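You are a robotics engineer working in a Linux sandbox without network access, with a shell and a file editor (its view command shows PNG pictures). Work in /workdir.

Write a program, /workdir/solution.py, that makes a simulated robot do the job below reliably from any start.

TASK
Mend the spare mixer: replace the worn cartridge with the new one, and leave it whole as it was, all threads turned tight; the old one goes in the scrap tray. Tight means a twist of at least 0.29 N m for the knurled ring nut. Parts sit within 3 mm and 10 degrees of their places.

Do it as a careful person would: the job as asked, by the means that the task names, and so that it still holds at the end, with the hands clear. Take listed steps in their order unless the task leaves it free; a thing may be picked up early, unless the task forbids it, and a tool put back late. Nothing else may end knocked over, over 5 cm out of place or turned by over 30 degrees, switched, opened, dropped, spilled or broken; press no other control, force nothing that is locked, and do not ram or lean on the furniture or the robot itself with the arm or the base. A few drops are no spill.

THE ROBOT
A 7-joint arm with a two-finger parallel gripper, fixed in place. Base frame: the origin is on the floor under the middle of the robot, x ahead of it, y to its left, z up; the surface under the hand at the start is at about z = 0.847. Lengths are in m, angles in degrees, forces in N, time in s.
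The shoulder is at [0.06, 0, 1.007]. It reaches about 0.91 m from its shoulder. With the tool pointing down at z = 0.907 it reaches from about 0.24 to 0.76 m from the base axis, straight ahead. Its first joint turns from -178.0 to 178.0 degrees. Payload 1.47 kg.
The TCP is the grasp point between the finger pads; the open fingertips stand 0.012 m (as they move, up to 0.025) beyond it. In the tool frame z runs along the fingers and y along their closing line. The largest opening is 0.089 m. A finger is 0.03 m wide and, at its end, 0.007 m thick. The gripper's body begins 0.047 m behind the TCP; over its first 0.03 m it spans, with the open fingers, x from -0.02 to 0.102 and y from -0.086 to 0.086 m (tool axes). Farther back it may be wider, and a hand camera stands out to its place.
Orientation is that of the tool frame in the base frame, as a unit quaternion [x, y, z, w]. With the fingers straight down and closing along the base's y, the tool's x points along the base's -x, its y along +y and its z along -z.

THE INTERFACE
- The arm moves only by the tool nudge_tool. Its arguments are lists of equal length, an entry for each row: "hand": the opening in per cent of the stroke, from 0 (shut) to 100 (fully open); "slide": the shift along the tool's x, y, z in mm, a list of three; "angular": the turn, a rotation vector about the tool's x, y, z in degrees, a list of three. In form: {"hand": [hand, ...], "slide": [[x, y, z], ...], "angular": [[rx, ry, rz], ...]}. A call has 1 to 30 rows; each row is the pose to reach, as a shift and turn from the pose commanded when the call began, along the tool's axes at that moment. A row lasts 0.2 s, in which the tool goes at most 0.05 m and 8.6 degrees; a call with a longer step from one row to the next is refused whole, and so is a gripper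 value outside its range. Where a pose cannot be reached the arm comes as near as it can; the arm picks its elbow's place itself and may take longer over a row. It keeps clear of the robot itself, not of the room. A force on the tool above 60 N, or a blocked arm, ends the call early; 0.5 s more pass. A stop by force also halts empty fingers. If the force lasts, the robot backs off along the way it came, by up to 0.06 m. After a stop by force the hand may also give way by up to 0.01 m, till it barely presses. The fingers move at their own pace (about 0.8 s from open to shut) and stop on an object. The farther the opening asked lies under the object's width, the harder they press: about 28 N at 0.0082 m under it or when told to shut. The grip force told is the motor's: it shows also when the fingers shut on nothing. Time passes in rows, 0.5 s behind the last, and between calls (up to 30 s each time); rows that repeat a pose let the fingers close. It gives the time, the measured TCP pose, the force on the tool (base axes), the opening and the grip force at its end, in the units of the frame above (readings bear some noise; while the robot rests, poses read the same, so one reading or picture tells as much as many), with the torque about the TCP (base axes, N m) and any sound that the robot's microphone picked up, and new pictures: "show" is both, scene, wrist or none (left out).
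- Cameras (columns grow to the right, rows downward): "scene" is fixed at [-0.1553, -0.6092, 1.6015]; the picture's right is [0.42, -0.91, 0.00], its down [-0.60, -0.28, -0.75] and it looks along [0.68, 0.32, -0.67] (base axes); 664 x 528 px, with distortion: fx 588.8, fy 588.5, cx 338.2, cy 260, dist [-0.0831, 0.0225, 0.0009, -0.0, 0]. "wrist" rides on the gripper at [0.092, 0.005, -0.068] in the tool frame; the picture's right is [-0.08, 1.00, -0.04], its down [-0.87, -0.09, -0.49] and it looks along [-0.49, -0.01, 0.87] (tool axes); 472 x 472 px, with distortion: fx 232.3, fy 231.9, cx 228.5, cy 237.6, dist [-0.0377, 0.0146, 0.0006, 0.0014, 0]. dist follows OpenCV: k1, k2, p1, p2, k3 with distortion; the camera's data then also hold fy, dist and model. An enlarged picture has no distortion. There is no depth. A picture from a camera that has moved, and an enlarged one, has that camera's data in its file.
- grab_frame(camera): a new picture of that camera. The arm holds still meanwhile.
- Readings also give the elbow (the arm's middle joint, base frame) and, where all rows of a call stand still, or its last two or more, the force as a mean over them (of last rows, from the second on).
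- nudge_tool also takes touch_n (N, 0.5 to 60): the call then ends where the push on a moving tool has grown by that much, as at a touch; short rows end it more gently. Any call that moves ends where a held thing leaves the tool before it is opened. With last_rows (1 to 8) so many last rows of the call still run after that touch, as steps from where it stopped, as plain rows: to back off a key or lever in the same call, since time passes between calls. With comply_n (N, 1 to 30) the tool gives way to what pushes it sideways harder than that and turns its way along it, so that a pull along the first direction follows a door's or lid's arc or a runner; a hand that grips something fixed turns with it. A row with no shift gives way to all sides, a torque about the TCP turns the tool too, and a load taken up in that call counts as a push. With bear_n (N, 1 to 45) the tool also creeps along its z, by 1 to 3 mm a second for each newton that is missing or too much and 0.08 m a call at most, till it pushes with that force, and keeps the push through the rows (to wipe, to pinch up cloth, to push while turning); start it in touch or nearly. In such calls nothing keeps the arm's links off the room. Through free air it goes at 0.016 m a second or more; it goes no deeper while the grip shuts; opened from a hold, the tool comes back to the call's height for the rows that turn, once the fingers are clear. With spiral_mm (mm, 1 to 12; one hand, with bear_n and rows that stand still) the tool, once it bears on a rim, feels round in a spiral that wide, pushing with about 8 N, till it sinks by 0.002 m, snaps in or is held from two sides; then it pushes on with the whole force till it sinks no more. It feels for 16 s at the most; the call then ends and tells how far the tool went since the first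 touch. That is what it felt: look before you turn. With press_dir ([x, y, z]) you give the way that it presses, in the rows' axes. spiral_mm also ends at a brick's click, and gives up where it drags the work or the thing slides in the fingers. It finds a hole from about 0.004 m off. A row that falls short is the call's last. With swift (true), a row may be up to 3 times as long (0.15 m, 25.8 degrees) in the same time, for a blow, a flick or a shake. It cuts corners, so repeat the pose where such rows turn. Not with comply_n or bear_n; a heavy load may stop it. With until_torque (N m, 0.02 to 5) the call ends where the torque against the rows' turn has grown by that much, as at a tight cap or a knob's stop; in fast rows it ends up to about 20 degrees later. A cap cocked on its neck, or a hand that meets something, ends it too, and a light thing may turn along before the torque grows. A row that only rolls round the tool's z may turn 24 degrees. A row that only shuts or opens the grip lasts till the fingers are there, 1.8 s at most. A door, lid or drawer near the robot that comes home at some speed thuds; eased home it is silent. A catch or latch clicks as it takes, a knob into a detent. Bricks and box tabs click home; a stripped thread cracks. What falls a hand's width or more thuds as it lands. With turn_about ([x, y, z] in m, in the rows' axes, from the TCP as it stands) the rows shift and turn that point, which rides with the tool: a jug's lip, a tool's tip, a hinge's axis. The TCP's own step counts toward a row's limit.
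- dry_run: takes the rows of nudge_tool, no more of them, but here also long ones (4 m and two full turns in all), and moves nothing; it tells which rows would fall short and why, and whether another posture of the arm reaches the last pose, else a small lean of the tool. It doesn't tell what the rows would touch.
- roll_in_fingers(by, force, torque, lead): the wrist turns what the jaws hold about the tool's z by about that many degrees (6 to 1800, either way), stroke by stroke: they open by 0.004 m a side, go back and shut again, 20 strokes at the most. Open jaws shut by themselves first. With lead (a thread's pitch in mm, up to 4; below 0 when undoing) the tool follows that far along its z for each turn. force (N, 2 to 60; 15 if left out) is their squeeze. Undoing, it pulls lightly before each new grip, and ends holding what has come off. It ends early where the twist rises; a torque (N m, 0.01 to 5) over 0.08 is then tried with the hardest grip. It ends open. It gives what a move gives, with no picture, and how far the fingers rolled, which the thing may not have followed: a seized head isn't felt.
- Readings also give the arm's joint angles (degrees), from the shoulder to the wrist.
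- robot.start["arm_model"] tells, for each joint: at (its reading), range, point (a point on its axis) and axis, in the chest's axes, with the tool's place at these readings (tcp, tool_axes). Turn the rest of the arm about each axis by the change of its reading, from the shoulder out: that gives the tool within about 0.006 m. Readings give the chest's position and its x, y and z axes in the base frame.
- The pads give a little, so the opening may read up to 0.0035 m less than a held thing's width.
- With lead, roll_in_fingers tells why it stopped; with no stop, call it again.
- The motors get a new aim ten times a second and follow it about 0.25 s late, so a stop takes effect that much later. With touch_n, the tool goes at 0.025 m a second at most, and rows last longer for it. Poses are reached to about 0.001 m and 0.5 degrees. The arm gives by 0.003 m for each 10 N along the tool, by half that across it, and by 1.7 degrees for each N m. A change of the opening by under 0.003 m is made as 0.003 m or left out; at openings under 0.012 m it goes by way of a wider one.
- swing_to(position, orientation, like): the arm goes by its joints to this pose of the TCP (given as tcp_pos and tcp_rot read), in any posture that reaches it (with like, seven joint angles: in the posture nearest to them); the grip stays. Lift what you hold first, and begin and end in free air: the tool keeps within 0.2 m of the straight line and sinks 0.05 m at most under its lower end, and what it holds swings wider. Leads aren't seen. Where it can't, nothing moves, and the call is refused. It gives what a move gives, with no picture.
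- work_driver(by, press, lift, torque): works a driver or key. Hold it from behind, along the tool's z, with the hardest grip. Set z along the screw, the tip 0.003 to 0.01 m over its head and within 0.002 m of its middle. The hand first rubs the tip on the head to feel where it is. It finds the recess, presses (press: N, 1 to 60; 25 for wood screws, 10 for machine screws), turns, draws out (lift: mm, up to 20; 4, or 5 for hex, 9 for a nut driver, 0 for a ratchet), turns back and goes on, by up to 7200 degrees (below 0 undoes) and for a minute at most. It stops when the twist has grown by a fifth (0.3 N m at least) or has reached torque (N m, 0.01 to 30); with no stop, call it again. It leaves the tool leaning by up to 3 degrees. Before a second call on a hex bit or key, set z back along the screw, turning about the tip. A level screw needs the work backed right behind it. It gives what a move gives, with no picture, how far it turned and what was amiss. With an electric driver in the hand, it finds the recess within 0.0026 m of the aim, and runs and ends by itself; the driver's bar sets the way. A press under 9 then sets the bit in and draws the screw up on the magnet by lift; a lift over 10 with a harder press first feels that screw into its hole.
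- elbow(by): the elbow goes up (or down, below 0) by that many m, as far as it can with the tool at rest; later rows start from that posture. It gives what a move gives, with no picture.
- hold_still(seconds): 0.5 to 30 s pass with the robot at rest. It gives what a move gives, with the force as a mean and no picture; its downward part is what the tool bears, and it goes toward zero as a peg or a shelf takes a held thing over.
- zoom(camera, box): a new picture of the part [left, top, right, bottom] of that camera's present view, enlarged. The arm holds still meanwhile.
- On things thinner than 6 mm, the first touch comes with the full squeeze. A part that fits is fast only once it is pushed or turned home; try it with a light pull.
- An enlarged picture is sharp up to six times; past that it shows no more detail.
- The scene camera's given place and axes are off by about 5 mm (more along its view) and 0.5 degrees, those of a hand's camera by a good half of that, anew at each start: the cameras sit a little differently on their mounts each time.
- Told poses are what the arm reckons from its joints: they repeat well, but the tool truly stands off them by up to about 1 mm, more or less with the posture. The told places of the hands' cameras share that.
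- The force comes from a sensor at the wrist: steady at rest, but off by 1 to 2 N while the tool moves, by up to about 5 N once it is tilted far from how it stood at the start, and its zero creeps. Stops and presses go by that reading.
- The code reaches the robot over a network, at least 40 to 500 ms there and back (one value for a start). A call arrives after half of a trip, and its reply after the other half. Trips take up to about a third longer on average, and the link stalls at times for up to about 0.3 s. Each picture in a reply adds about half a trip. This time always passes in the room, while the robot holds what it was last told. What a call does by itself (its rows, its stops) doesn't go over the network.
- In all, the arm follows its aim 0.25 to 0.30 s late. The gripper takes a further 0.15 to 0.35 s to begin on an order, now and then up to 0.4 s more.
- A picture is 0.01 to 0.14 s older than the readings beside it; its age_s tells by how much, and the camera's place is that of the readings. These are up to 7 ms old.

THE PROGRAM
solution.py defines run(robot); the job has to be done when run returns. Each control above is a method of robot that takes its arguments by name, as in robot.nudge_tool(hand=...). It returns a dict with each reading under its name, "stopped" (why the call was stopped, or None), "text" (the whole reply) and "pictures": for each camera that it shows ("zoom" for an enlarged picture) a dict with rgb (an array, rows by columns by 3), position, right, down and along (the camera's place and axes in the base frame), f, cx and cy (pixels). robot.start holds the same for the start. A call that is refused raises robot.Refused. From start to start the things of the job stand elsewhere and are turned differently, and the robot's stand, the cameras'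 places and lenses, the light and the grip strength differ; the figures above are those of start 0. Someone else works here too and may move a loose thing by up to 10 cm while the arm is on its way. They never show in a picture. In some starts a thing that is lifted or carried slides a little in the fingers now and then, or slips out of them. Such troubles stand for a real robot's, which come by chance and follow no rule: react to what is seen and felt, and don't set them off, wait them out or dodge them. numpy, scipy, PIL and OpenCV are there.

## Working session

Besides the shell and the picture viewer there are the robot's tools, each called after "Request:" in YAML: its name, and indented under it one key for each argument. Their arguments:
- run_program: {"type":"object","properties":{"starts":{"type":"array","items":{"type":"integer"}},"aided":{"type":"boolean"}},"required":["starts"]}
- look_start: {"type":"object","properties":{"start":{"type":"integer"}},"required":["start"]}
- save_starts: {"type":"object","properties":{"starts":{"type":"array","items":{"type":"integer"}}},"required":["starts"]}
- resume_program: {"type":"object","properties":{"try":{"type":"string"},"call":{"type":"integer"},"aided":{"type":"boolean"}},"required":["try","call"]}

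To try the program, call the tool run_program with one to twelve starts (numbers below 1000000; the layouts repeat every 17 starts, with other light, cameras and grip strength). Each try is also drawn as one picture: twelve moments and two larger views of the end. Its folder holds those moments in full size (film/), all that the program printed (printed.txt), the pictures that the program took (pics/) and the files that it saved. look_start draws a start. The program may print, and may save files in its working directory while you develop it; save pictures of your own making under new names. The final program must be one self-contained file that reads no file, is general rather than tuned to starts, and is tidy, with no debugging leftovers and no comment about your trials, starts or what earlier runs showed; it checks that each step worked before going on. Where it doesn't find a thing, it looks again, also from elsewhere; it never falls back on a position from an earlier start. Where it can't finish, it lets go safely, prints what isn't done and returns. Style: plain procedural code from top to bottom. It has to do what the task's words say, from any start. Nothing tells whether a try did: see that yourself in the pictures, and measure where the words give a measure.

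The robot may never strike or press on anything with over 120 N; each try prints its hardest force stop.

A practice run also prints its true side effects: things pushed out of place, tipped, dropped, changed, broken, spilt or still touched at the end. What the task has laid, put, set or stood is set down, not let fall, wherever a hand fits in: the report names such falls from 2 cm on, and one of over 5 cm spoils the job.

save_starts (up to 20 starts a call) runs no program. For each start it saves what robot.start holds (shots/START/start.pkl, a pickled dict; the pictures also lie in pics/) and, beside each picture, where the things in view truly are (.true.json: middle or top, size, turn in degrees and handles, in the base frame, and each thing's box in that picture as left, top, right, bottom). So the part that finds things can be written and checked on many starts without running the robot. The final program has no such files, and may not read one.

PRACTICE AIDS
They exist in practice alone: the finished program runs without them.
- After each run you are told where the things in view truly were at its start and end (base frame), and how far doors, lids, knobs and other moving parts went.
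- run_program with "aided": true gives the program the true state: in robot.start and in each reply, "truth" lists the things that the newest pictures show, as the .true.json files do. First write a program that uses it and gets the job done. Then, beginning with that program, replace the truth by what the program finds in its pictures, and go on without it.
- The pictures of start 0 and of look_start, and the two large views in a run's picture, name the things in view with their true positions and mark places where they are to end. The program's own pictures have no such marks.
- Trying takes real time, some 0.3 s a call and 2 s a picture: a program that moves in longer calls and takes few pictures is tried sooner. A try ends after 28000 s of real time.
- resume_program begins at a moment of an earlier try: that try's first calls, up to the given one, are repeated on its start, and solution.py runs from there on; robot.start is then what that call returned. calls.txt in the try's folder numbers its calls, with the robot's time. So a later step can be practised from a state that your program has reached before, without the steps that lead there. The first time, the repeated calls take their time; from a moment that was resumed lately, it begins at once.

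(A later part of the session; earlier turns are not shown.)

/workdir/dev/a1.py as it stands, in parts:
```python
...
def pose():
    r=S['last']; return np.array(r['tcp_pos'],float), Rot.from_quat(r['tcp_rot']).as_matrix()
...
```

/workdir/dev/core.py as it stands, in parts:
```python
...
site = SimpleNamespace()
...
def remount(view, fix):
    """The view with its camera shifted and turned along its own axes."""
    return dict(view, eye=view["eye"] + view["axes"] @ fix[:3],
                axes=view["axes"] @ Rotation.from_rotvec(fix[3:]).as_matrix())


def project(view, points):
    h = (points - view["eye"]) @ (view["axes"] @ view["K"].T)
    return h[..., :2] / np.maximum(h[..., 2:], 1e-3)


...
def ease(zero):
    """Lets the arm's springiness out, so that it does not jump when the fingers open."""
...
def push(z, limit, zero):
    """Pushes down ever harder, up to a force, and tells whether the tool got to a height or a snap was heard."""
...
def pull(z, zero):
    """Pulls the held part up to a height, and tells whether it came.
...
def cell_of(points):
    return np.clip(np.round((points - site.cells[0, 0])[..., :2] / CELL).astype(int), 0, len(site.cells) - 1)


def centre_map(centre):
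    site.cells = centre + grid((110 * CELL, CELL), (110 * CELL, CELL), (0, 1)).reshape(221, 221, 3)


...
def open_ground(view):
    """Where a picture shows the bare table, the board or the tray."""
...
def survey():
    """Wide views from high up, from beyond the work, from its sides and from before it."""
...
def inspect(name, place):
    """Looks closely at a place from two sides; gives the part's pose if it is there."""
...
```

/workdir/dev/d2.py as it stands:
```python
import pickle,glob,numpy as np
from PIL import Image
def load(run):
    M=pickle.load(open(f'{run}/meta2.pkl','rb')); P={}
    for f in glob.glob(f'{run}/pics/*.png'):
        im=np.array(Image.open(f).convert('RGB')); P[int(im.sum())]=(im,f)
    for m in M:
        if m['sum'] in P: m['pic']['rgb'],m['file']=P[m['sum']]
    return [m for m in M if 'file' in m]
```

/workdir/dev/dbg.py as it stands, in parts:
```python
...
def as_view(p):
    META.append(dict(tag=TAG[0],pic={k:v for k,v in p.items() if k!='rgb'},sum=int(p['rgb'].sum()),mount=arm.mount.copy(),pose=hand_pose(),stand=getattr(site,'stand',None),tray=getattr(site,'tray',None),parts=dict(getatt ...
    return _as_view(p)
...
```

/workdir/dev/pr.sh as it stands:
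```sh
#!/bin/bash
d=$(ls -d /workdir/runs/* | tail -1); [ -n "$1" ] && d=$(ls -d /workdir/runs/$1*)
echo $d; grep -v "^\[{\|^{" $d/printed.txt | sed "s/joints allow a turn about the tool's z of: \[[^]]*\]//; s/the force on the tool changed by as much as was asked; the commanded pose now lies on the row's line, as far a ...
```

Request:
run_program:
  starts: [102,103,104,106,107,108,110,112]
  aided: true

```text
start 102: the program ran to its end; ended at 1169 s after 593 calls; force stops 0; side effects: mixer worn was dropped, not set down; picture: runs/018_start102/film.png
truly, at the start (base frame, m): new cartridge middle [0.296, -0.338, 0.879], turned 178.0 degrees; chrome shroud middle [0.491, -0.304, 0.953], turned -134.0 degrees; mixer lever middle [0.471, -0.284, 0.989], turned -134.0 degrees; scrap tray top [0.362, -0.493, 0.852], turned -146.0 degrees; deodorant can middle [0.312, -0.24, 0.933], turned -88.0 degrees
truly, at the end (base frame, m): new cartridge middle [0.296, -0.338, 0.879], turned 178.0 degrees; knurled ring nut middle [0.243, -0.403, 0.858], turned 39.0 degrees; chrome shroud middle [0.587, -0.089, 0.862], turned -54.0 degrees; mixer lever middle [0.472, -0.104, 0.865], turned -120.0 degrees; worn cartridge middle [0.568, -0.341, 0.862], turned -85.0 degrees; scrap tray top [0.361, -0.494, 0.852], turned -146.0 degrees; deodorant can middle [0.312, -0.24, 0.933], turned -88.0 degrees

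start 103: the program ran to its end; ended at 1410 s after 746 calls; force stops 0; side effects: caddy mini tipped; caddy mini was pushed out of place; picture: runs/018_start103/film.png
truly, at the start (base frame, m): new cartridge middle [0.31, -0.323, 0.863], turned 138.0 degrees; chrome shroud middle [0.453, -0.4, 0.936], turned -140.0 degrees; mixer lever middle [0.434, -0.377, 0.973], turned -140.0 degrees; scrap tray top [0.271, -0.539, 0.835], turned -129.0 degrees; mini lotion middle [0.421, -0.165, 0.879], turned 31.0 degrees
truly, at the end (base frame, m): new cartridge middle [0.31, -0.323, 0.863], turned 138.0 degrees; chrome shroud middle [0.453, -0.4, 0.936], turned -140.0 degrees; mixer lever middle [0.54, -0.154, 0.848], turned 165.0 degrees; worn cartridge middle [0.452, -0.399, 0.944], turned -140.0 degrees; scrap tray top [0.271, -0.539, 0.835], turned -129.0 degrees; mini lotion middle [0.347, -0.147, 0.849], turned 86.0 degrees; mini shower gel middle [0.608, -0.344, 0.879], turned 103.0 degrees; shampoo bottle middle [0.125, -0.394, 0.953], turned -139.0 degrees

start 104: the program ran to its end; ended at 1512 s after 896 calls; force stops 0; side effects: none; picture: runs/018_start104/film.png
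truly, at the start (base frame, m): new cartridge middle [0.248, -0.48, 0.793], turned 89.0 degrees; chrome shroud middle [0.427, -0.522, 0.873], turned -149.0 degrees; mixer lever middle [0.411, -0.495, 0.913], turned -149.0 degrees; scrap tray top [0.241, -0.648, 0.762], turned 83.0 degrees; deodorant can middle [0.018, -0.677, 0.845], turned 86.0 degrees
truly, at the end (base frame, m): new cartridge middle [0.426, -0.52, 0.881], turned -150.0 degrees; knurled ring nut middle [0.427, -0.522, 0.871], turned 75.0 degrees; chrome shroud middle [0.427, -0.522, 0.873], turned -167.0 degrees; mixer lever middle [0.41, -0.495, 0.913], turned -148.0 degrees; worn cartridge middle [0.206, -0.691, 0.797], turned 150.0 degrees; scrap tray top [0.217, -0.71, 0.762], turned 127.0 degrees; soap refill bottle middle [0.588, -0.512, 0.864], turned -161.0 degrees; mini shower gel middle [0.458, -0.349, 0.805], turned 107.0 degrees

start 106: the program ran to its end; ended at 794 s after 415 calls; force stops 0; side effects: plasters tipped; plasters was pushed out of place; picture: runs/018_start106/film.png
truly, at the start (base frame, m): new cartridge middle [0.389, -0.243, 0.813], turned -3.0 degrees; chrome shroud middle [0.504, -0.332, 0.895], turned -132.0 degrees; mixer lever middle [0.48, -0.31, 0.935], turned -132.0 degrees; scrap tray top [0.332, -0.404, 0.782], turned -151.0 degrees
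truly, at the end (base frame, m): new cartridge middle [0.385, -0.255, 0.813], turned 4.0 degrees; chrome shroud middle [0.504, -0.332, 0.895], turned -132.0 degrees; mixer lever middle [0.877, -0.073, 0.796], turned 0.0 degrees; worn cartridge middle [0.503, -0.331, 0.903], turned -132.0 degrees; scrap tray top [0.332, -0.404, 0.782], turned -151.0 degrees; scrap tray middle [0.332, -0.404, 0.791], turned -151.0 degrees

start 107: the program ran to its end; ended at 1778 s after 917 calls; force stops 0; side effects: none; picture: runs/018_start107/film.png
truly, at the start (base frame, m): new cartridge middle [0.452, -0.415, 0.837], turned 158.0 degrees; chrome shroud middle [0.544, -0.324, 0.916], turned -127.0 degrees; mixer lever middle [0.52, -0.306, 0.956], turned -127.0 degrees; scrap tray top [0.33, -0.502, 0.807], turned -113.0 degrees; scrap tray middle [0.33, -0.502, 0.816], turned -113.0 degrees
truly, at the end (base frame, m): new cartridge middle [0.543, -0.323, 0.924], turned -127.0 degrees; knurled ring nut middle [0.544, -0.324, 0.914], turned 139.0 degrees; chrome shroud middle [0.544, -0.324, 0.916], turned -126.0 degrees; mixer lever middle [0.52, -0.306, 0.956], turned -127.0 degrees; worn cartridge middle [0.329, -0.499, 0.841], turned -150.0 degrees; scrap tray top [0.33, -0.502, 0.807], turned -113.0 degrees; leaflet middle [0.763, -0.508, 0.949], turned -138.0 degrees; scrap tray middle [0.33, -0.502, 0.816], turned -113.0 degrees

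start 108: the program ran to its end; ended at 1474 s after 739 calls; force stops 0; side effects: mixer worn was dropped, not set down; picture: runs/018_start108/film.png
truly, at the start (base frame, m): new cartridge middle [0.459, -0.179, 0.785], turned 86.0 degrees; chrome shroud middle [0.548, -0.102, 0.854], turned -104.0 degrees; mixer lever middle [0.52, -0.094, 0.888], turned -104.0 degrees; scrap tray top [0.41, -0.296, 0.759], turned 27.0 degrees; scrap tray middle [0.41, -0.296, 0.768], turned 27.0 degrees; mini lotion middle [0.585, -0.486, 0.801], turned 6.0 degrees
truly, at the end (base frame, m): new cartridge middle [0.508, 0.249, 0.785], turned 116.0 degrees; knurled ring nut middle [0.42, -0.006, 0.765], turned -76.0 degrees; chrome shroud middle [0.614, 0.098, 0.768], turned -110.0 degrees; mixer lever middle [0.495, 0.064, 0.772], turned -81.0 degrees; worn cartridge middle [0.409, -0.31, 0.789], turned -150.0 degrees; scrap tray top [0.407, -0.314, 0.759], turned 28.0 degrees; hand cream tube middle [0.667, 0.017, 0.823], turned -121.0 degrees

start 110: the program ran to its end; ended at 1931 s after 1093 calls; force stops 1, the hardest at 60 N; side effects: cotton jar was pushed out of place; picture: runs/018_start110/film.png
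truly, at the start (base frame, m): new cartridge middle [0.44, -0.384, 0.691], turned 118.0 degrees; chrome shroud middle [0.597, -0.239, 0.755], turned -128.0 degrees; mixer lever middle [0.576, -0.222, 0.787], turned -128.0 degrees; scrap tray top [0.385, -0.464, 0.668], turned -141.0 degrees; hand cream tube middle [0.144, -0.505, 0.732], turned 137.0 degrees; cotton ball jar middle [0.361, -0.145, 0.734], turned -74.0 degrees; scrap tray middle [0.385, -0.464, 0.676], turned -141.0 degrees
truly, at the end (base frame, m): new cartridge middle [0.596, -0.238, 0.761], turned -130.0 degrees; knurled ring nut middle [0.597, -0.239, 0.753], turned -54.0 degrees; chrome shroud middle [0.597, -0.239, 0.755], turned -67.0 degrees; mixer lever middle [0.576, -0.221, 0.787], turned -129.0 degrees; worn cartridge middle [0.392, -0.455, 0.695], turned -179.0 degrees; scrap tray top [0.385, -0.464, 0.668], turned -141.0 degrees; leaflet middle [0.799, -0.403, 0.796], turned -120.0 degrees; cotton ball jar middle [0.343, -0.209, 0.734], turned -60.0 degrees

start 112: the program ran to its end; ended at 1293 s after 746 calls; force stops 0; side effects: none; picture: runs/018_start112/film.png
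truly, at the start (base frame, m): new cartridge middle [0.427, -0.373, 0.725], turned -148.0 degrees; chrome shroud middle [0.569, -0.275, 0.799], turned -127.0 degrees; mixer lever middle [0.546, -0.258, 0.835], turned -127.0 degrees; scrap tray top [0.516, -0.508, 0.697], turned -134.0 degrees; toothpaste tube middle [0.382, -0.229, 0.782], turned -98.0 degrees; scrap tray middle [0.516, -0.508, 0.706], turned -134.0 degrees
truly, at the end (base frame, m): new cartridge middle [0.29, -0.435, 0.725], turned -105.0 degrees; knurled ring nut middle [0.694, -0.135, 0.704], turned -119.0 degrees; chrome shroud middle [0.469, -0.091, 0.708], turned -102.0 degrees; mixer lever middle [0.593, -0.108, 0.711], turned -117.0 degrees; worn cartridge middle [0.516, -0.505, 0.729], turned 134.0 degrees; scrap tray top [0.516, -0.508, 0.697], turned -134.0 degrees; toothpaste tube middle [0.382, -0.229, 0.782], turned -98.0 degrees; scrap tray middle [0.516, -0.508, 0.706], turned -134.0 degrees
```

```bash
cd /workdir && cat > dev/rec.sh <<'E'
#!/bin/bash
# compact log from first DROP/Trouble on
bash /workdir/dev/pr.sh $1 400 | awk '/^DROP|^Trouble/{on=1} on' | grep -v "step \|swing\|ease(\|survey()\|^ *$\|feel_top\|push(\|pull(\|free_arc\|unscrew\|tighten" | sed -E 's/(inspect|likely_places|best_grip)(.*) t[0-9]+ p\[.*/\1\2/; s/best_grip\(<[^>]*>\)/grip/; s/ F\[[^]]*\] (g[0-9.]+) j-?[0-9]+/ \1/; s/([0-9]\.[0-9]{3})[0-9]/\1/g; s/; the commanded pose.* t([0-9]+) p/ t\1 p/' | cut -c1-150 | head -${2:-40}
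E
bash dev/rec.sh 018_start102 32; echo ======; bash dev/rec.sh 018_start108 200 | awk '/refit, new/{on=1} on' | head -36
```

```text
DROP worn cartridge t399 p[ 365.4 -492.7  998.8] w2 l0 g30.1
Trouble: the worn cartridge slipped out of the fingers.
 likely_places(worn cartridge) = [[0.568, -0.343, 0.849],[-0.056, -0.328, 0.849],[0.798, -0.363, 0.849],[0.323, 0.021, 0.849]]
  truth []
  truth []
  truth []
  truth [([0.568, -0.341, 0.862], -85.0, 90)]
 inspect(worn cartridge, [0.568, -0.343, 0.849]) = <p[ 537.  -343.4  862.4] yaw-84.8 tilt89.6 sc0.81>
  grip = ([0.592, -35.356, 0.880, 139.681, -28.0],0.025,[-0.003, -0.006, -1.0])
  ! stopped in row 10: TOUCH t455 p[ 543.4 -343.6  928.9] w140 l-28 g44.8
Trouble: the hand met something on its way.
  truth [([0.568, -0.341, 0.862], -85.0, 90)]
  truth [([0.568, -0.341, 0.862], -85.0, 90)]
  truth [([0.568, -0.341, 0.862], -85.0, 90)]
  truth [([0.568, -0.341, 0.862], -85.0, 90)]
 inspect(worn cartridge, [0.568, -0.340, 0.862]) = <p[ 536.8 -343.5  862.3] yaw-84.9 tilt89.6 sc0.82>
  grip = ([0.592, -35.371, 0.880, 139.702, -28.0],0.025,[-0.003, -0.005, -1.0])
  ! stopped in row 10: TOUCH t514 p[ 543.8 -343.4  929.1] w140 l-28 g44.8
Trouble: the hand met something on its way.
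  truth [([0.568, -0.341, 0.862], -85.0, 90)]
  truth [([0.568, -0.341, 0.862], -85.0, 90)]
  truth [([0.568, -0.341, 0.862], -85.0, 90)]
  truth [([0.568, -0.341, 0.862], -85.0, 90)]
 inspect(worn cartridge, [0.568, -0.340, 0.862]) = <p[ 536.9 -343.5  862.1] yaw-84.8 tilt89.7 sc0.80>
  grip = ([0.591, -35.410, 0.880, -40.423, 30.0],0.025,[-0.475, -0.879, 0.005])
  ! stopped in row 9: TOUCH t577 p[ 542.1 -343.5  925.2] w-40 l30 g44.8
Trouble: the hand met something on its way.
  truth [([0.568, -0.341, 0.862], -85.0, 90)]
  truth [([0.568, -0.341, 0.862], -85.0, 90)]
  truth [([0.568, -0.341, 0.862], -85.0, 90)]
  truth [([0.568, -0.341, 0.862], -85.0, 90)]
 inspect(worn cartridge, [0.568, -0.340, 0.862]) = <p[ 537.1 -343.4  861. ] yaw-84.7 tilt89.4 sc0.83>
======
>persist(refit, new cartridge)
  truth [([0.459, -0.179, 0.785], 86.0, 0)]
  truth [([0.459, -0.179, 0.785], 86.0, 0)]
  truth [([0.459, -0.179, 0.785], 86.0, 0)]
  truth [([0.459, -0.179, 0.785], 86.0, 0)]
 inspect(new cartridge, [0.457, -0.178, 0.784]) = <p[ 457.6 -178.1  755.4] yaw-4.3 tilt0.0 sc0.91>
  grip = ([0.435, -24.135, 0.809, 115.209, 0.0],0.018,[0.0, 0.0, 1.0])
 grasp(new cartridge) = True t642 p[ 457.3 -177.6  890.7] w115 l0 g18.4 
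DROP new cartridge t644 p[ 471.8 -168.3  934.1] w92 l0 g29.9
Trouble: the new cartridge slipped out of the fingers.
 likely_places(new cartridge) = [[0.483, -0.275, 0.755]]
  truth [([0.479, -0.292, 0.767], -6.0, 90)]
  truth [([0.479, -0.292, 0.767], -6.0, 90)]
  truth [([0.479, -0.292, 0.767], -6.0, 90)]
  truth [([0.479, -0.292, 0.767], -6.0, 90)]
 inspect(new cartridge, [0.483, -0.275, 0.755]) = <p[ 484.  -262.4  768.2] yaw173.8 tilt90.3 sc0.89>
  grip = ([0.511, -34.614, 0.786, 61.512, -28.0],0.025,[-0.001, -0.004, 1.0])
  ! stopped in row 5: TOUCH t707 p[ 481.1 -290.5  808.9] w62 l-28 g45.2
Trouble: the hand met something on its way.
  truth [([0.479, -0.292, 0.767], -6.0, 90)]
  truth [([0.479, -0.292, 0.767], -6.0, 90)]
  truth [([0.479, -0.292, 0.767], -6.0, 90)]
  truth [([0.479, -0.292, 0.767], -6.0, 90)]
 inspect(new cartridge, [0.480, -0.291, 0.768]) = <p[ 483.7 -262.4  768.2] yaw174.2 tilt90.2 sc0.89>
  grip = ([0.502, -35.378, 0.786, 150.326, -28.0],0.059,[0.958, -0.284, -0.0])
  ! stopped in row 7: TOUCH t774 p[ 470.3 -290.8  792.9] w150 l-28 g79.2
Trouble: the hand met something on its way.
  truth [([0.48, -0.292, 0.767], -5.0, 90)]
  truth [([0.48, -0.292, 0.767], -5.0, 90)]
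  truth [([0.48, -0.292, 0.767], -5.0, 90)]
 inspect(new cartridge, [0.480, -0.291, 0.768]) = <p[ 483.6 -262.   768.2] yaw175.0 tilt90.4 sc0.85>
  grip = ([0.505, -33.427, 0.781, 61.451, 0.0],0.025,[-0.324, -0.945, -0.006])
  ! stopped in row 6: TOUCH t830 p[ 482.7 -279.   804.6] w61 l-0 g45.2
Trouble: the hand met something on its way.
  truth [([0.48, -0.292, 0.767], -4.0, 90)]
  truth [([0.48, -0.292, 0.767], -4.0, 90)]
```

```bash
cd /workdir && sed -i 's/| cut -c1-150 | head/| uniq | cut -c1-150 | head/' dev/rec.sh && python3 - <<'E'
import sys; sys.path.insert(0,'dev')
from d2 import load
import numpy as np, cv2
ims=[]
for run,key,k in (('018_start102','inspect(worn',0),('018_start108','inspect(new cartridge, [0.48',0),('018_start112','inspect(new',-2)):
    M=[m for m in load('runs/'+run) if m['tag'].startswith(key)]
    for m in (M[k],M[k+1]): ims.append(cv2.resize(m['pic']['rgb'],(330,330)))
im=np.vstack([np.hstack(ims[0::2]),np.hstack(ims[1::2])])
cv2.imwrite('dev/v.png',im[...,::-1])
E
bash dev/rec.sh 018_start102 200 | tail -n +22 | head -14;  echo =====; bash dev/rec.sh 018_start108 400 | awk '/refit, new/{on=1} on' | tail -n +24 | grep -v truth | head -44
```

```text
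  grip = ([0.592, -35.345, 0.879, 139.697, -28.0],0.025,[-0.004, -0.009, -0.999])
  ! stopped in row 10: TOUCH t638 p[ 543.9 -343.4  928.8] w140 l-28 g44.8
Trouble: the hand met something on its way.
  truth [([0.568, -0.341, 0.862], -85.0, 90)]
 inspect(worn cartridge, [0.568, -0.340, 0.861]) = <p[ 537.  -343.4  862.2] yaw-84.8 tilt89.6 sc0.82>
  grip = ([0.604, -32.929, 0.880, 52.103, 30.0],0.062,[-0.468, -0.883, 0.006])
  ! stopped in row 7: TOUCH t695 p[ 567.2 -328.3  936.3] w52 l30 g82.4
Trouble: the hand met something on its way.
  truth [([0.568, -0.341, 0.862], -85.0, 90)]
 inspect(worn cartridge, [0.568, -0.340, 0.862]) = <p[ 536.9 -343.2  861.8] yaw-84.8 tilt89.5 sc0.85>
  grip = ([0.591, -35.387, 0.880, -40.329, 30.0],0.025,[-0.462, -0.886, 0.008])
  ! stopped in row 9: TOUCH t754 p[ 542.6 -343.5  925.4] w-40 l30 g44.8
Trouble: the hand met something on its way.
  truth [([0.568, -0.341, 0.862], -85.0, 90)]
=====
 inspect(new cartridge, [0.481, -0.291, 0.768]) = <p[ 483.8 -262.3  768.4] yaw175.9 tilt90.2 sc0.78>
  grip = ([0.506, -33.432, 0.782, -119.389, 0.0],0.025,[-0.408, -0.912, -0.003])
  ! stopped in row 6: TOUCH t896 p[ 483.3 -278.9  804.6] w-119 l-0 g45.2
Trouble: the hand met something on its way.
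 inspect(new cartridge, [0.481, -0.291, 0.768]) = <p[ 483.5 -261.9  768.2] yaw176.3 tilt90.2 sc0.86>
  grip = ([0.512, -34.644, 0.781, 148.943, 0.0],0.059,[-0.298, -0.954, -0.003])
  ! stopped in row 8: TOUCH t955 p[ 482.9 -292.2  796.9] w149 l-0 g79.2
Trouble: the hand met something on its way.
 inspect(new cartridge, [0.481, -0.291, 0.768]) = <p[ 483.5 -261.9  768.3] yaw177.9 tilt90.1 sc0.79>
  grip = ([0.506, -33.382, 0.782, 58.688, 0.0],0.025,[-0.479, -0.877, -0.001])
  ! stopped in row 5: TOUCH t1023 p[ 483.4 -278.5  804.6] w59 l-0 g45.2
Trouble: the hand met something on its way.
 inspect(new cartridge, [0.482, -0.291, 0.768]) = <p[ 483.2 -261.7  768.3] yaw178.2 tilt90.3 sc0.86>
  grip = ([0.512, -34.468, 0.786, 57.217, -28.0],0.025,[-0.001, -0.005, 1.0])
  ! stopped in row 5: TOUCH t1087 p[ 482.7 -289.7  806.5] w57 l-28 g45.2
Trouble: the hand met something on its way.
 inspect(new cartridge, [0.482, -0.291, 0.768]) = <p[ 482.8 -261.4  768.1] yaw-179.7 tilt90.1 sc0.79>
  grip = ([0.504, -35.273, 0.786, 144.396, -28.0],0.059,[0.896, -0.443, 0.0])
  ! stopped in row 8: TOUCH t1152 p[ 471.5 -291.2  793.3] w144 l-28 g78.9
Trouble: the hand met something on its way.
 inspect(new cartridge, [0.483, -0.291, 0.768]) = <p[ 482.7 -261.3  768.2] yaw-178.7 tilt90.2 sc0.78>
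  grip = ([0.499, -32.226, 0.786, -123.593, -28.0],0.025,[0.001, 0.003, -1.0])
 grasp(new cartridge) = False t1241 p[ 482.3 -266.6  867.4] w-124 l-28 g25.5 
  weigh_up() = True t1250 p[521.5 233.9 843.5] w-102 l62 g25.5 <p[ 13.9   0.7 -14.8] yaw79.9 tilt118.2 sc0.95>
  ! stopped in row 6: TOUCH t1254 p[520.9 234.1 809.1] w-102 l62 g25.5
 set_down([0.508, 0.249, 0.755], 129.047) = None t1259 p[546.  203.5 859.9] w-107 l62 g45.2 
 inspect(new cartridge, [0.508, 0.249, 0.784]) = None
Trouble: the new cartridge is not where it was looked for.
 likely_places(new cartridge) = [[0.518, 0.259, 0.755]]
 inspect(new cartridge, [0.518, 0.259, 0.755]) = None
Trouble: the new cartridge is not where it was looked for.
 likely_places(new cartridge) = [[0.523, 0.274, 0.755]]
 inspect(new cartridge, [0.523, 0.274, 0.755]) = None
Trouble: the new cartridge is not where it was looked for.
 likely_places(new cartridge) = [[0.518, 0.259, 0.755]]
 inspect(new cartridge, [0.518, 0.259, 0.755]) = None
Trouble: the new cartridge is not where it was looked for.
 likely_places(new cartridge) = [[0.518, 0.264, 0.755]]
 inspect(new cartridge, [0.518, 0.264, 0.755]) = None
Trouble: the new cartridge is not where it was looked for.
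>persist(withdraw)
Not done: put in the new cartridge, screw on the nut, put on the shroud, put on the lever.
cpu 99.76171935
```

View /workdir/dev/v.png

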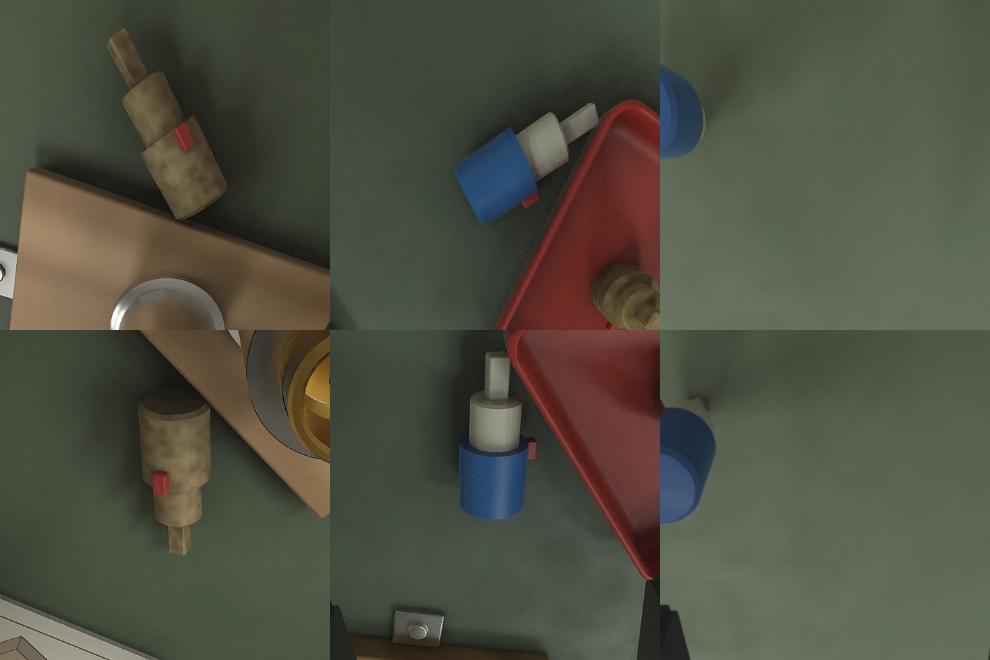

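```bash
cd /workdir && bash dev/rec.sh 018_start103 46; echo ======; bash dev/rec.sh 018_start106 22
```

```text
DROP lever t154 p[ 531.5 -252.3 1150.6] w4 l0 g56.0
Trouble: the lever slipped out of the fingers.
 likely_places(lever) = [[0.463, 0.049, 0.831],[0.383, -0.150, 0.831],[0.313, -0.145, 0.831],[0.468, -0.185, 0.831]]
  truth [([0.435, 0.062, 0.841], 55.0, 180)]
 inspect(lever, [0.463, 0.049, 0.831]) = <p[459.9  44.4 859.7] yaw145.7 tilt179.4 sc0.79>
  grip = ([0.409, 7.563, 0.871, -48.104, -28.0],0.044,[0.0, 1.0, -0.003])
 grasp(lever) = False t235 p[466.7  54.2 960.7] w-48 l-28 g43.2 
  weigh_up() = True t247 p[ 533.6 -208.6  899.5] w103 l62 g43.2 <p[ -6.3   0.1 -28.1] yaw88.4 tilt147.5 sc0.59>
  ! stopped in row 10: TOUCH t252 p[ 538.9 -203.2  868.7] w103 l57 g43.2
 set_down([0.518, -0.230, 0.831], -126.671) = None t256 p[ 561.4 -172.7  942.1] w107 l57 g63.5 
  truth [([0.548, -0.248, 0.848], -35.0, 90)]
 inspect(lever, [0.518, -0.231, 0.848]) = <p[ 534.7 -216.   853.6] yaw-35.8 tilt90.3 sc0.76>
  grip = ([0.519, -25.389, 0.868, 100.513, -28.0],0.044,[-0.001, 0.005, 1.0])
 grasp(lever) = False t294 p[ 529.4 -223.3  953.4] w100 l-28 g44.4 
  weigh_up() = True t299 p[ 513.1 -188.   890. ] w102 l62 g44.4 <p[  1.3   0.3 -17.3] yaw84.0 tilt61.9 sc0.67>
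  ! stopped in row 7: TOUCH t303 p[ 512.3 -187.2  855.2] w102 l61 g44.4
 set_down([0.503, -0.200, 0.831], -124.307) = None t308 p[ 534.6 -153.9  940.2] w106 l61 g64.7 
  truth [([0.516, -0.233, 0.848], 22.0, 0)]
 inspect(lever, [0.503, -0.200, 0.862]) = <p[ 504.6 -205.1  831.6] yaw-67.3 tilt0.0 sc0.86>
  grip = ([0.489, -24.758, 0.858, 12.520, 0.0],0.044,[0.0, 0.0, 1.0])
 grasp(lever) = True t342 p[ 504.  -204.8  943. ] w12 l-0 g43.5 
DROP lever t344 p[ 518.7 -230.5  942.9] w-30 l-0 g55.1
Trouble: the lever slipped out of the fingers.
 likely_places(lever) = [[0.383, -0.150, 0.831],[0.418, -0.260, 0.831],[0.313, -0.145, 0.831],[0.003, -0.320, 0.831]]
  truth [([0.414, -0.291, 0.853], -178.0, 166)]
 inspect(lever, [0.383, -0.150, 0.831]) = None
  truth [([0.414, -0.291, 0.853], -178.0, 166)]
 inspect(lever, [0.418, -0.260, 0.831]) = <p[ 412.1 -257.4  862.3] yaw-89.2 tilt168.4 sc0.85>
  grip = ([0.448, -35.632, 0.874, -36.445, -28.0],0.044,[0.0, -0.999, 0.027])
  ! stopped in row 6: the held thing left the tool t420 p[ 424.1 -261.4  961. ] w-36 l-28 g32.8
Trouble: the lever slipped out of the fingers.
 likely_places(lever) = [[0.383, -0.150, 0.831],[0.313, -0.145, 0.831],[0.813, -0.345, 0.831],[0.428, -0.265, 0.831]]
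  truth [([0.426, -0.296, 0.853], 178.0, 165)]
 inspect(lever, [0.383, -0.150, 0.831]) = None
  truth [([0.426, -0.296, 0.853], 178.0, 165)]
 inspect(lever, [0.313, -0.145, 0.831]) = None
  truth [([0.426, -0.296, 0.853], 178.0, 165)]
Trouble: the place is out of reach.
 likely_places(lever) = [[0.383, -0.150, 0.831],[0.428, -0.265, 0.831],[0.313, -0.145, 0.831],[0.258, -0.705, 0.831]]
  truth [([0.426, -0.296, 0.853], 178.0, 165)]
 inspect(lever, [0.383, -0.150, 0.831]) = None
  truth [([0.426, -0.296, 0.853], 178.0, 165)]
 inspect(lever, [0.428, -0.265, 0.831]) = <p[ 427.1 -262.6  862.2] yaw-92.0 tilt172.8 sc0.71>
  grip = ([0.443, -36.646, 0.874, 145.318, -28.0],0.044,[-0.0, 1.0, -0.009])
  ! stopped in row 7: TOUCH t558 p[ 416.2 -264.2  881.3] w146 l-28 g65.3
Trouble: the hand met something on its way.
======
Trouble: the lever slipped out of the fingers.
Trouble: the lever is not where it was looked for.
 likely_places(lever) = [[0.509, -0.116, 0.778],[0.459, -0.146, 0.778],[0.369, 0.018, 0.778],[0.744, -0.166, 0.778]]
  truth [([0.477, -0.139, 0.793], 121.0, 176)]
 inspect(lever, [0.509, -0.116, 0.778]) = <p[ 506.4 -121.4  812.3] yaw-149.2 tilt175.6 sc0.85>
  grip = ([0.469, -16.338, 0.822, 42.825, -28.0],0.047,[-0.0, -1.0, 0.005])
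 grasp(lever) = False t240 p[ 510.7 -132.5  913.5] w43 l-28 g46.0 
  weigh_up() = True t248 p[ 451.3 -108.8  848.5] w-73 l61 g46.0 <p[ -5.4   1.2 -15.6] yaw-92.4 tilt151.3 sc0.63>
  ! stopped in row 7: TOUCH t252 p[ 450.3 -108.7  812.8] w-74 l62 g46.0
 set_down([0.464, -0.086, 0.778], 57.923) = None t257 p[ 428.9 -142.6  895.1] w-79 l62 g66.4 
  truth [([0.497, -0.104, 0.796], 143.0, 90)]
 inspect(lever, [0.464, -0.085, 0.800]) = <p[ 460.2 -100.4  801.6] yaw-36.4 tilt89.8 sc0.63>
  grip = ([0.415, -13.039, 0.816, -66.566, -28.0],0.047,[0.001, 0.004, 1.0])
 grasp(lever) = False t289 p[464.6 -93.7 914.3] w-67 l-28 g46.8 
  ! heard: thud | stopped in row 19: the held thing left the tool t294 p[ 516.8  -93.3 1056.2] w14 l15 g0.0
Trouble: the lever slipped out of the fingers.
 likely_places(lever) = [[0.599, -0.261, 0.778],[0.024, -0.331, 0.778],[0.094, -0.761, 0.778],[0.834, -0.251, 0.778]]
  truth [([0.611, -0.284, 0.797], -29.0, 81)]
 inspect(lever, [0.599, -0.261, 0.778]) = <p[ 616.5 -246.2  802. ] yaw-62.2 tilt87.8 sc0.58>
  grip = ([0.589, -24.384, 0.817, -142.677, -28.0],0.031,[-0.979, -0.203, -0.0])
  ! stopped in row 4: the held thing left the tool t362 p[ 599.  -241.2  851.1] w-142 l-28 g0.0
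Trouble: the lever slipped out of the fingers.
```

```bash
cd /workdir && bash dev/rec.sh 018_start110 300 | grep -v "truth\|weigh_up\|^>\|TOUCH\|^The\|put_on\|heard: [ps]" | head -60
```

```text
DROP lever t154 p[645.2 -91.9 843.9] w-7 l-0 g52.3
Trouble: the lever slipped out of the fingers.
 likely_places(lever) = [[0.527, -0.133, 0.664],[0.402, -0.168, 0.664],[0.322, -0.138, 0.664],[0.692, -0.163, 0.664]]
 inspect(lever, [0.527, -0.133, 0.664]) = <p[ 515.1 -128.3  685.2] yaw69.4 tilt90.6 sc0.83>
  grip = ([0.486, -14.516, 0.699, -83.771, -28.0],0.024,[0.985, 0.169, 0.0])
 grasp(lever) = False t226 p[ 529.9 -122.7  774. ] w-84 l-28 g24.6 
 set_down([0.647, 0.066, 0.664], 76.483) = None t242 p[634.6  15.1 763.6] w-75 l61 g44.9 
 inspect(lever, [0.647, 0.067, 0.684]) = None
Trouble: the lever is not where it was looked for.
 likely_places(lever) = [[0.662, 0.126, 0.664],[0.617, -0.448, 0.664],[0.827, -0.043, 0.664],[0.527, -0.248, 0.664]]
 inspect(lever, [0.662, 0.126, 0.664]) = <p[648.8 128.6 685.2] yaw73.9 tilt90.0 sc0.86>
  grip = ([0.608, 10.816, 0.699, 116.942, -28.0],0.024,[-0.985, -0.17, 0.0])
 grasp(lever) = False t327 p[657.2 113.7 774.6] w117 l-28 g24.6 
 set_down([0.407, -0.293, 0.664], -110.185) = None t342 p[ 428.2 -236.6  775.1] w77 l69 g44.9 
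 inspect(lever, [0.407, -0.293, 0.735]) = None
Trouble: the lever is not where it was looked for.
 likely_places(lever) = [[0.457, -0.238, 0.664],[0.372, -0.133, 0.664],[0.357, -0.078, 0.664],[0.812, 0.161, 0.664]]
 inspect(lever, [0.457, -0.238, 0.664]) = <p[ 458.8 -233.2  690.1] yaw-147.1 tilt175.8 sc0.97>
  grip = ([0.471, -31.065, 0.704, 26.049, -28.0],0.041,[-0.0, -0.999, -0.015])
 grasp(lever) = False t421 p[ 463.6 -243.3  779.6] w26 l-28 g40.2 
 set_down([0.362, -0.233, 0.664], 62.336) = None t442 p[ 331.9 -291.3  765.1] w-110 l62 g60.1 
  !  t453 p[ 408.5 -152.6  812.4] w96 l0 g73.3
  ! stopped in row 8: the force on the tool passed its limit at 60 N (the readings are from af t456 p[ 357.9 -233.1  777.1] w82 l0 g77.2
Trouble: stopped in row 8: the force on the tool passed its limit at 60 N (the readings are from after the stop); the commanded pose is now the measur
 inspect(lever, [0.362, -0.233, 0.684]) = None
Trouble: the lever is not where it was looked for.
 likely_places(lever) = [[0.367, -0.263, 0.664],[0.352, -0.173, 0.664],[0.892, -0.078, 0.664],[0.447, -0.723, 0.664]]
 inspect(lever, [0.367, -0.263, 0.664]) = <p[ 369.5 -277.5  684.8] yaw14.8 tilt90.8 sc0.79>
  grip = ([0.427, -42.919, 0.699, 32.150, -28.0],0.041,[0.003, 0.014, -0.999])
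 grasp(lever) = False t576 p[ 372.6 -291.9  778.5] w32 l-28 g41.0 
 set_down([0.662, -0.023, 0.664], -102.212) = None t595 p[673.   30.6 763.1] w105 l62 g60.8 
 inspect(lever, [0.662, -0.022, 0.682]) = <p[662.4 -23.4 690.3] yaw-20.3 tilt177.7 sc0.83>
  grip = ([0.607, -1.196, 0.704, -70.868, -28.0],0.041,[-0.0, -0.999, 0.012])
 grasp(lever) = False t632 p[666.5 -12.9 780.6] w-71 l-28 g40.2 
 set_down([0.692, 0.081, 0.664], 77.366) = None t647 p[677.7  16.2 765.5] w-76 l63 g60.5 
 inspect(lever, [0.692, 0.082, 0.684]) = <p[695.   69.4 685.2] yaw-17.1 tilt89.2 sc0.66>
  grip = ([0.642, 6.970, 0.699, -65.766, -28.0],0.041,[0.002, 0.013, 0.999])
 grasp(lever) = False t684 p[697.6  77.2 775.2] w-66 l-28 g41.3 
 set_down([0.707, 0.051, 0.664], 74.570) = None t699 p[692.4  -1.1 765.9] w-75 l63 g61.2 
 inspect(lever, [0.707, 0.051, 0.694]) = <p[708.3  53.4 664.4] yaw21.6 tilt0.0 sc0.77>
  grip = ([0.650, 4.712, 0.690, 13.102, 0.0],0.040,[0.0, 0.0, 1.0])
 grasp(lever) = True t734 p[708.7  53.4 766. ] w13 l0 g40.6 
 set_down([0.647, -0.083, 0.664], -8.070) = None t746 p[646.5 -82.2 764. ] w-0 l0 g60.5 
 centre_on_shroud() = None t772 p[ 597.2 -238.4  769.2] w-31 l-0 g61.6 
  grip = ([0.587, -23.925, 0.770, -45.775, 0.0],0.045,[0.0, 0.0, 1.0])
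 grasp(shroud) = True t815 p[ 597.4 -238.6  844.7] w-46 l0 g46.0 
DROP shroud t818 p[527.2 -82.3 786.7] w-60 l0 g58.1
Trouble: the shroud slipped out of the fingers.
 likely_places(shroud) = [[0.527, -0.158, 0.664],[0.402, -0.158, 0.664],[0.352, -0.168, 0.664],[0.692, -0.163, 0.664]]
 inspect(shroud, [0.527, -0.158, 0.664]) = <p[ 526.4 -162.2  688.4] yaw169.8 tilt90.0 sc0.85>
  grip = ([0.488, -17.869, 0.698, -24.436, 0.0],0.024,[-1.0, 0.000, 0.0])
Trouble: the hand met something on its way.
 inspect(shroud, [0.525, -0.149, 0.688]) = <p[ 526.4 -162.2  688.4] yaw-85.6 tilt90.0 sc0.92>
  grip = ([0.483, -16.466, 0.703, -113.012, -28.0],0.046,[-0.000, 0.0, 1.0])
 grasp(shroud) = False t936 p[ 523.4 -137.6  777.1] w-113 l-28 g46.0 
 set_down([0.647, -0.008, 0.664], -100.806) = None t958 p[657.   45.1 764.7] w105 l61 g65.9 
 inspect(shroud, [0.648, -0.007, 0.677]) = <p[646.6  -8.2 665. ] yaw-101.7 tilt0.0 sc0.93>
  grip = ([0.586, -0.796, 0.691, -94.137, 0.0],0.045,[0.0, 0.0, 1.0])
 grasp(shroud) = True t994 p[646.2  -8.3 765.3] w-94 l0 g46.0 
 set_down([0.527, -0.083, 0.664], 49.895) = None t1006 p[526.4 -83.1 763.6] w-60 l0 g65.5 
```

```bash
cd /workdir && bash dev/rec.sh 018_start103 300 | tail -n +43 | grep "^Trouble" | sort | uniq -c; bash dev/rec.sh 018_start103 300 | tail -n +43 | grep "grip\|left the" | head -8;  bash dev/rec.sh 018_start106 300 | tail -n +23 | head -12; bash dev/pr.sh 018_start106 150 | grep -B3 -m1 "^Trouble"; python3 - <<'E'
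import sys; sys.path.insert(0,'dev')
from d2 import load
import numpy as np, cv2
ims=[]
for run,key,k in (('018_start103','inspect(lever, [0.418',0),('018_start106','inspect(lever, [0.599',0),('018_start110','inspect(lever, [0.527',0),('018_start103','inspect(lever, [0.463',0)):
    M=[m for m in load('runs/'+run) if m['tag'].startswith(key)]
    for m in (M[k],M[k+1]): ims.append(cv2.resize(m['pic']['rgb'],(300,300)))
im=np.vstack([np.hstack(ims[0::2]),np.hstack(ims[1::2])])
cv2.imwrite('dev/v.png',im[...,::-1])
E
```

```text
      4 Trouble: the hand met something on its way.
      6 Trouble: the lever slipped out of the fingers.
  grip = ([0.443, -36.646, 0.874, 145.318, -28.0],0.044,[-0.0, 1.0, -0.009])
  grip = ([0.463, -35.247, 0.874, -33.509, -28.0],0.044,[0.0, -1.0, -0.002])
  ! stopped in row 6: the held thing left the tool t626 p[ 438.3 -267.4  960.9] w-34 l-28 g33.9
  grip = ([0.457, -37.743, 0.874, 130.008, -28.0],0.044,[0.0, 1.0, 0.004])
  grip = ([0.464, -36.630, 0.869, -49.001, 0.0],0.044,[0.144, 0.000, -0.989])
  grip = ([0.465, -36.709, 0.870, 131.705, 0.0],0.044,[0.222, -0.026, -0.974])
  ! heard: thud | stopped in row 14: the held thing left the tool t828 p[ 527.3 -166.3  999.1] w76 l-0 g0.0
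  grip = ([0.528, -21.719, 0.871, 93.449, -28.0],0.044,[-0.0, 0.999, 0.020])
 likely_places(lever) = [[0.609, -0.261, 0.778],[0.429, 0.113, 0.778],[0.489, 0.168, 0.778],[-0.045, -0.591, 0.778]]
  truth [([0.622, -0.287, 0.796], -55.0, 90)]
 inspect(lever, [0.609, -0.261, 0.778]) = None
  truth [([0.622, -0.287, 0.796], -55.0, 90)]
 inspect(lever, [0.429, 0.113, 0.778]) = None
  truth [([0.622, -0.287, 0.796], -55.0, 90)]
 inspect(lever, [0.489, 0.168, 0.778]) = None
  truth [([0.622, -0.287, 0.796], -55.0, 90)]
 inspect(lever, [-0.045, -0.591, 0.778]) = None
Trouble: the lever is not where it was looked for.
 likely_places(lever) = [[0.609, -0.261, 0.778],[0.104, -0.746, 0.778],[-0.000, -0.356, 0.778],[0.699, -0.236, 0.778]]
  truth [([0.622, -0.287, 0.796], -55.0, 90)]
   ! heard: pop t130 p[ 505.4 -332.3  951.3] w-10 l-0 F[ 0.1 -0.6 -0.2] g47.2 j-19
  pull(0.9502, [0.05, -0.12, 0.4]) = True t130 p[ 505.4 -332.3  951.3] w-10 l-0 F[ 0.1 -0.6 -0.2] g47.2 j-19 
  ! heard: thud | stopped in row 5: the held thing left the tool; the commanded pose is now th t131 p[ 505.1 -332.   997.6] w-10 l0 F[ 0.6 -0.9  0.8] 
Trouble: the lever slipped out of the fingers.
```

View /workdir/dev/v.png

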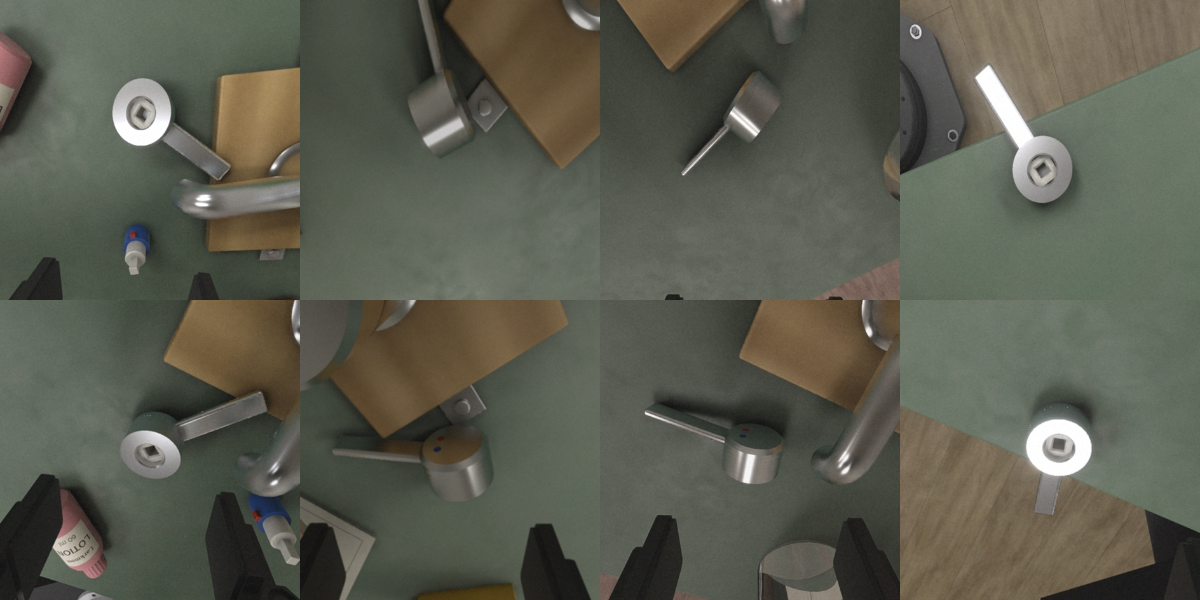

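```bash
cd /workdir && python3 - <<'E'
import sys; sys.path.insert(0,'dev')
from d2 import load
import numpy as np, cv2, core as C
M=load('runs/018_start110')
S=[m for m in M if m['tag'].startswith('survey')][18:24]
st=S[0]['stand']; C.site.stand=st; C.site.tray=S[0]['tray']; C.centre_map(st['p'])
ims=[];ms=[]
for m in S:
    v=C.remount(C.as_view(m['pic']),m['mount']); g=C.open_ground(v)
    u=C.project(v,np.array([0.361,-0.145,0.734])).astype(int); x,y=np.clip(u-100,0,272)
    im=v['tone'].astype(np.uint8); o=im.copy(); o[g==0]=o[g==0]//2+np.array([120,0,0],np.uint8)
    ims.append(im[y:y+200,x:x+200]); ms.append(o[y:y+200,x:x+200])
mp=cv2.imread('runs/018_start110/map6.png')[...,::-1].copy(); c=C.cell_of(np.array([0.361,-0.145,0])); cv2.circle(mp,(int(c[1]),int(c[0])),9,(255,255,255),1)
mp=cv2.resize(mp,(800,400),interpolation=cv2.INTER_NEAREST)
cv2.imwrite('dev/v.png',np.vstack([np.hstack(ims),np.hstack(ms),np.hstack([mp,np.zeros((400,400,3),np.uint8)])])[...,::-1])
print([t for m in M for t in (m['truth'] or []) if 'cotton' in t['name']][0])
E
bash dev/pr.sh 018_start110 170 | grep -B4 -m1 "^Trouble: stopped"
```

```text
{'name': 'cotton ball jar', 'centre': [0.361, -0.145, 0.734], 'size': [0.097, 0.097, 0.14], 'yaw': -74.0, 'tilt': 0, 'foot_top_z': [0.664, 0.804]}
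  truth [([0.391, -0.245, 0.68], 150.0, 90)]
  !  t453 p[ 408.5 -152.6  812.4] w96 l0 F[-0.2  2.6 25. ] g73.3 j-91
  truth [([0.391, -0.245, 0.68], 150.0, 90)]
  ! stopped in row 8: the force on the tool passed its limit at 60 N (the readings are from af t456 p[ 357.9 -233.1  777.1] w82 l0 F[-0.6  2.4 14. ] g77.2 j-94
Trouble: stopped in row 8: the force on the tool passed its limit at 60 N (the readings are from after the stop); the commanded pose is now the measured one.
```

View /workdir/dev/v.png

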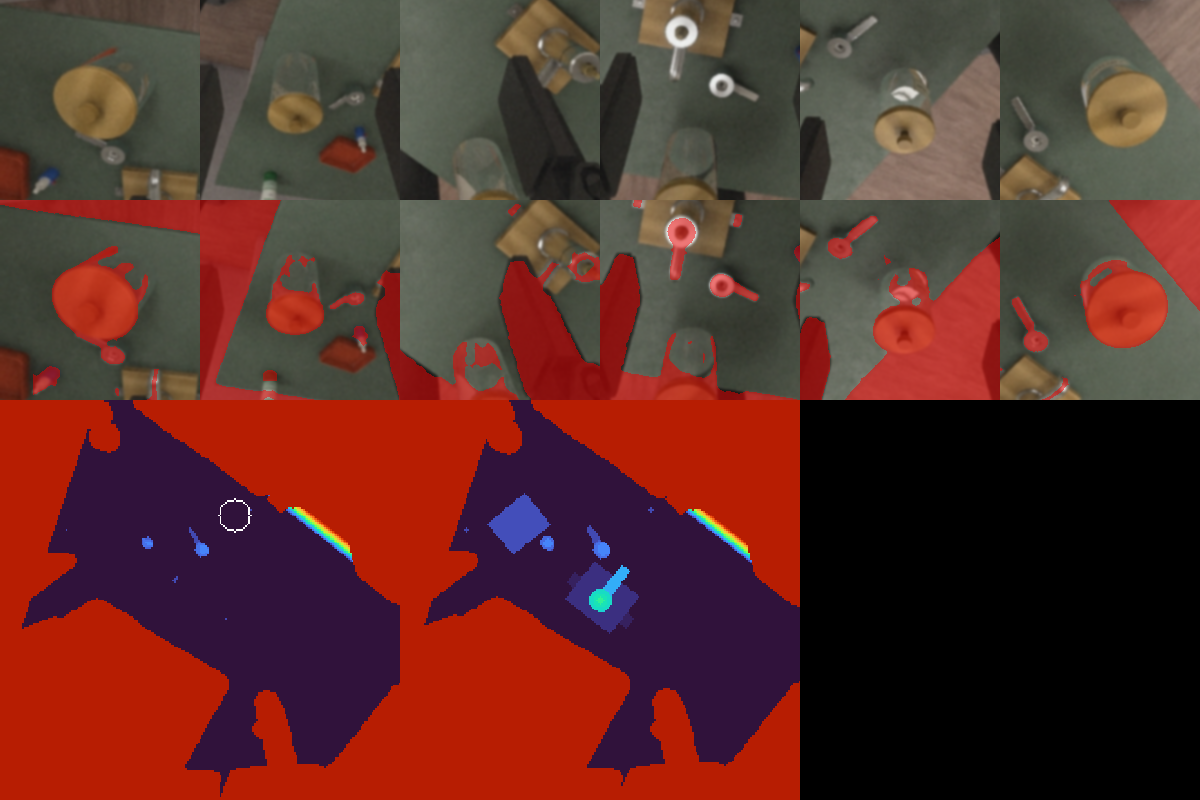

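Request:
save_starts:
  starts: [0,1,2,3,4,5,6,7,8,9,10,11,12,13,14,15,16,17,19,20]

```text
shots/0: start.pkl, pics/000_scene.true.json, pics/000_wrist.true.json
shots/1: start.pkl, pics/000_scene.true.json, pics/000_wrist.true.json
shots/2: start.pkl, pics/000_scene.true.json, pics/000_wrist.true.json
shots/3: start.pkl, pics/000_scene.true.json, pics/000_wrist.true.json
shots/4: start.pkl, pics/000_scene.true.json, pics/000_wrist.true.json
shots/5: start.pkl, pics/000_scene.true.json, pics/000_wrist.true.json
shots/6: start.pkl, pics/000_scene.true.json, pics/000_wrist.true.json
shots/7: start.pkl, pics/000_scene.true.json, pics/000_wrist.true.json
shots/8: start.pkl, pics/000_scene.true.json, pics/000_wrist.true.json
shots/9: start.pkl, pics/000_scene.true.json, pics/000_wrist.true.json
shots/10: start.pkl, pics/000_scene.true.json, pics/000_wrist.true.json
shots/11: start.pkl, pics/000_scene.true.json, pics/000_wrist.true.json
shots/12: start.pkl, pics/000_scene.true.json, pics/000_wrist.true.json
shots/13: start.pkl, pics/000_scene.true.json, pics/000_wrist.true.json
shots/14: start.pkl, pics/000_scene.true.json, pics/000_wrist.true.json
shots/15: start.pkl, pics/000_scene.true.json, pics/000_wrist.true.json
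shots/16: start.pkl, pics/000_scene.true.json, pics/000_wrist.true.json
shots/17: start.pkl, pics/000_scene.true.json, pics/000_wrist.true.json
shots/19: start.pkl, pics/000_scene.true.json, pics/000_wrist.true.json
shots/20: start.pkl, pics/000_scene.true.json, pics/000_wrist.true.json
```

```bash
cd /workdir && python3 - <<'E'
import json,glob,cv2,numpy as np,collections,pickle
seen=collections.defaultdict(list)
for f in glob.glob('shots/*/**/*scene*.true.json',recursive=True):
    t=json.load(open(f)); im=cv2.imread(f.replace('.true.json','.png'))
    for x in t:
        if 'box' in x and 'centre' in x and not any(k in x['name'] for k in ('cartridge','shroud','lever','tray','nut')):
            l,tp,r,b=x['box']; c=(l+r)//2,(tp+b)//2; h=max(r-l,b-tp)//2+6
            seen[x['name']].append((x['size'],cv2.resize(cv2.getRectSubPix(im,(2*h,2*h),c),(120,120))))
ims=[]
for n,v in seen.items():
    print(n,len(v),v[0][0]); ims+=[x[1] for x in v[:2]]
ims+=[ims[0]*0]*(-len(ims)%10)
cv2.imwrite('dev/v.png',np.vstack([np.hstack(ims[i:i+10]) for i in range(0,len(ims),10)]))
names=collections.Counter()
for f in glob.glob('runs/*/meta2.pkl'):
    names.update({t['name'] for m in pickle.load(open(f,'rb')) for t in (m.get('truth') or [])})
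print(names)
E
```

```text
Traceback (most recent call last):
  File "<stdin>", line 12, in <module>
IndexError: list index out of range
```

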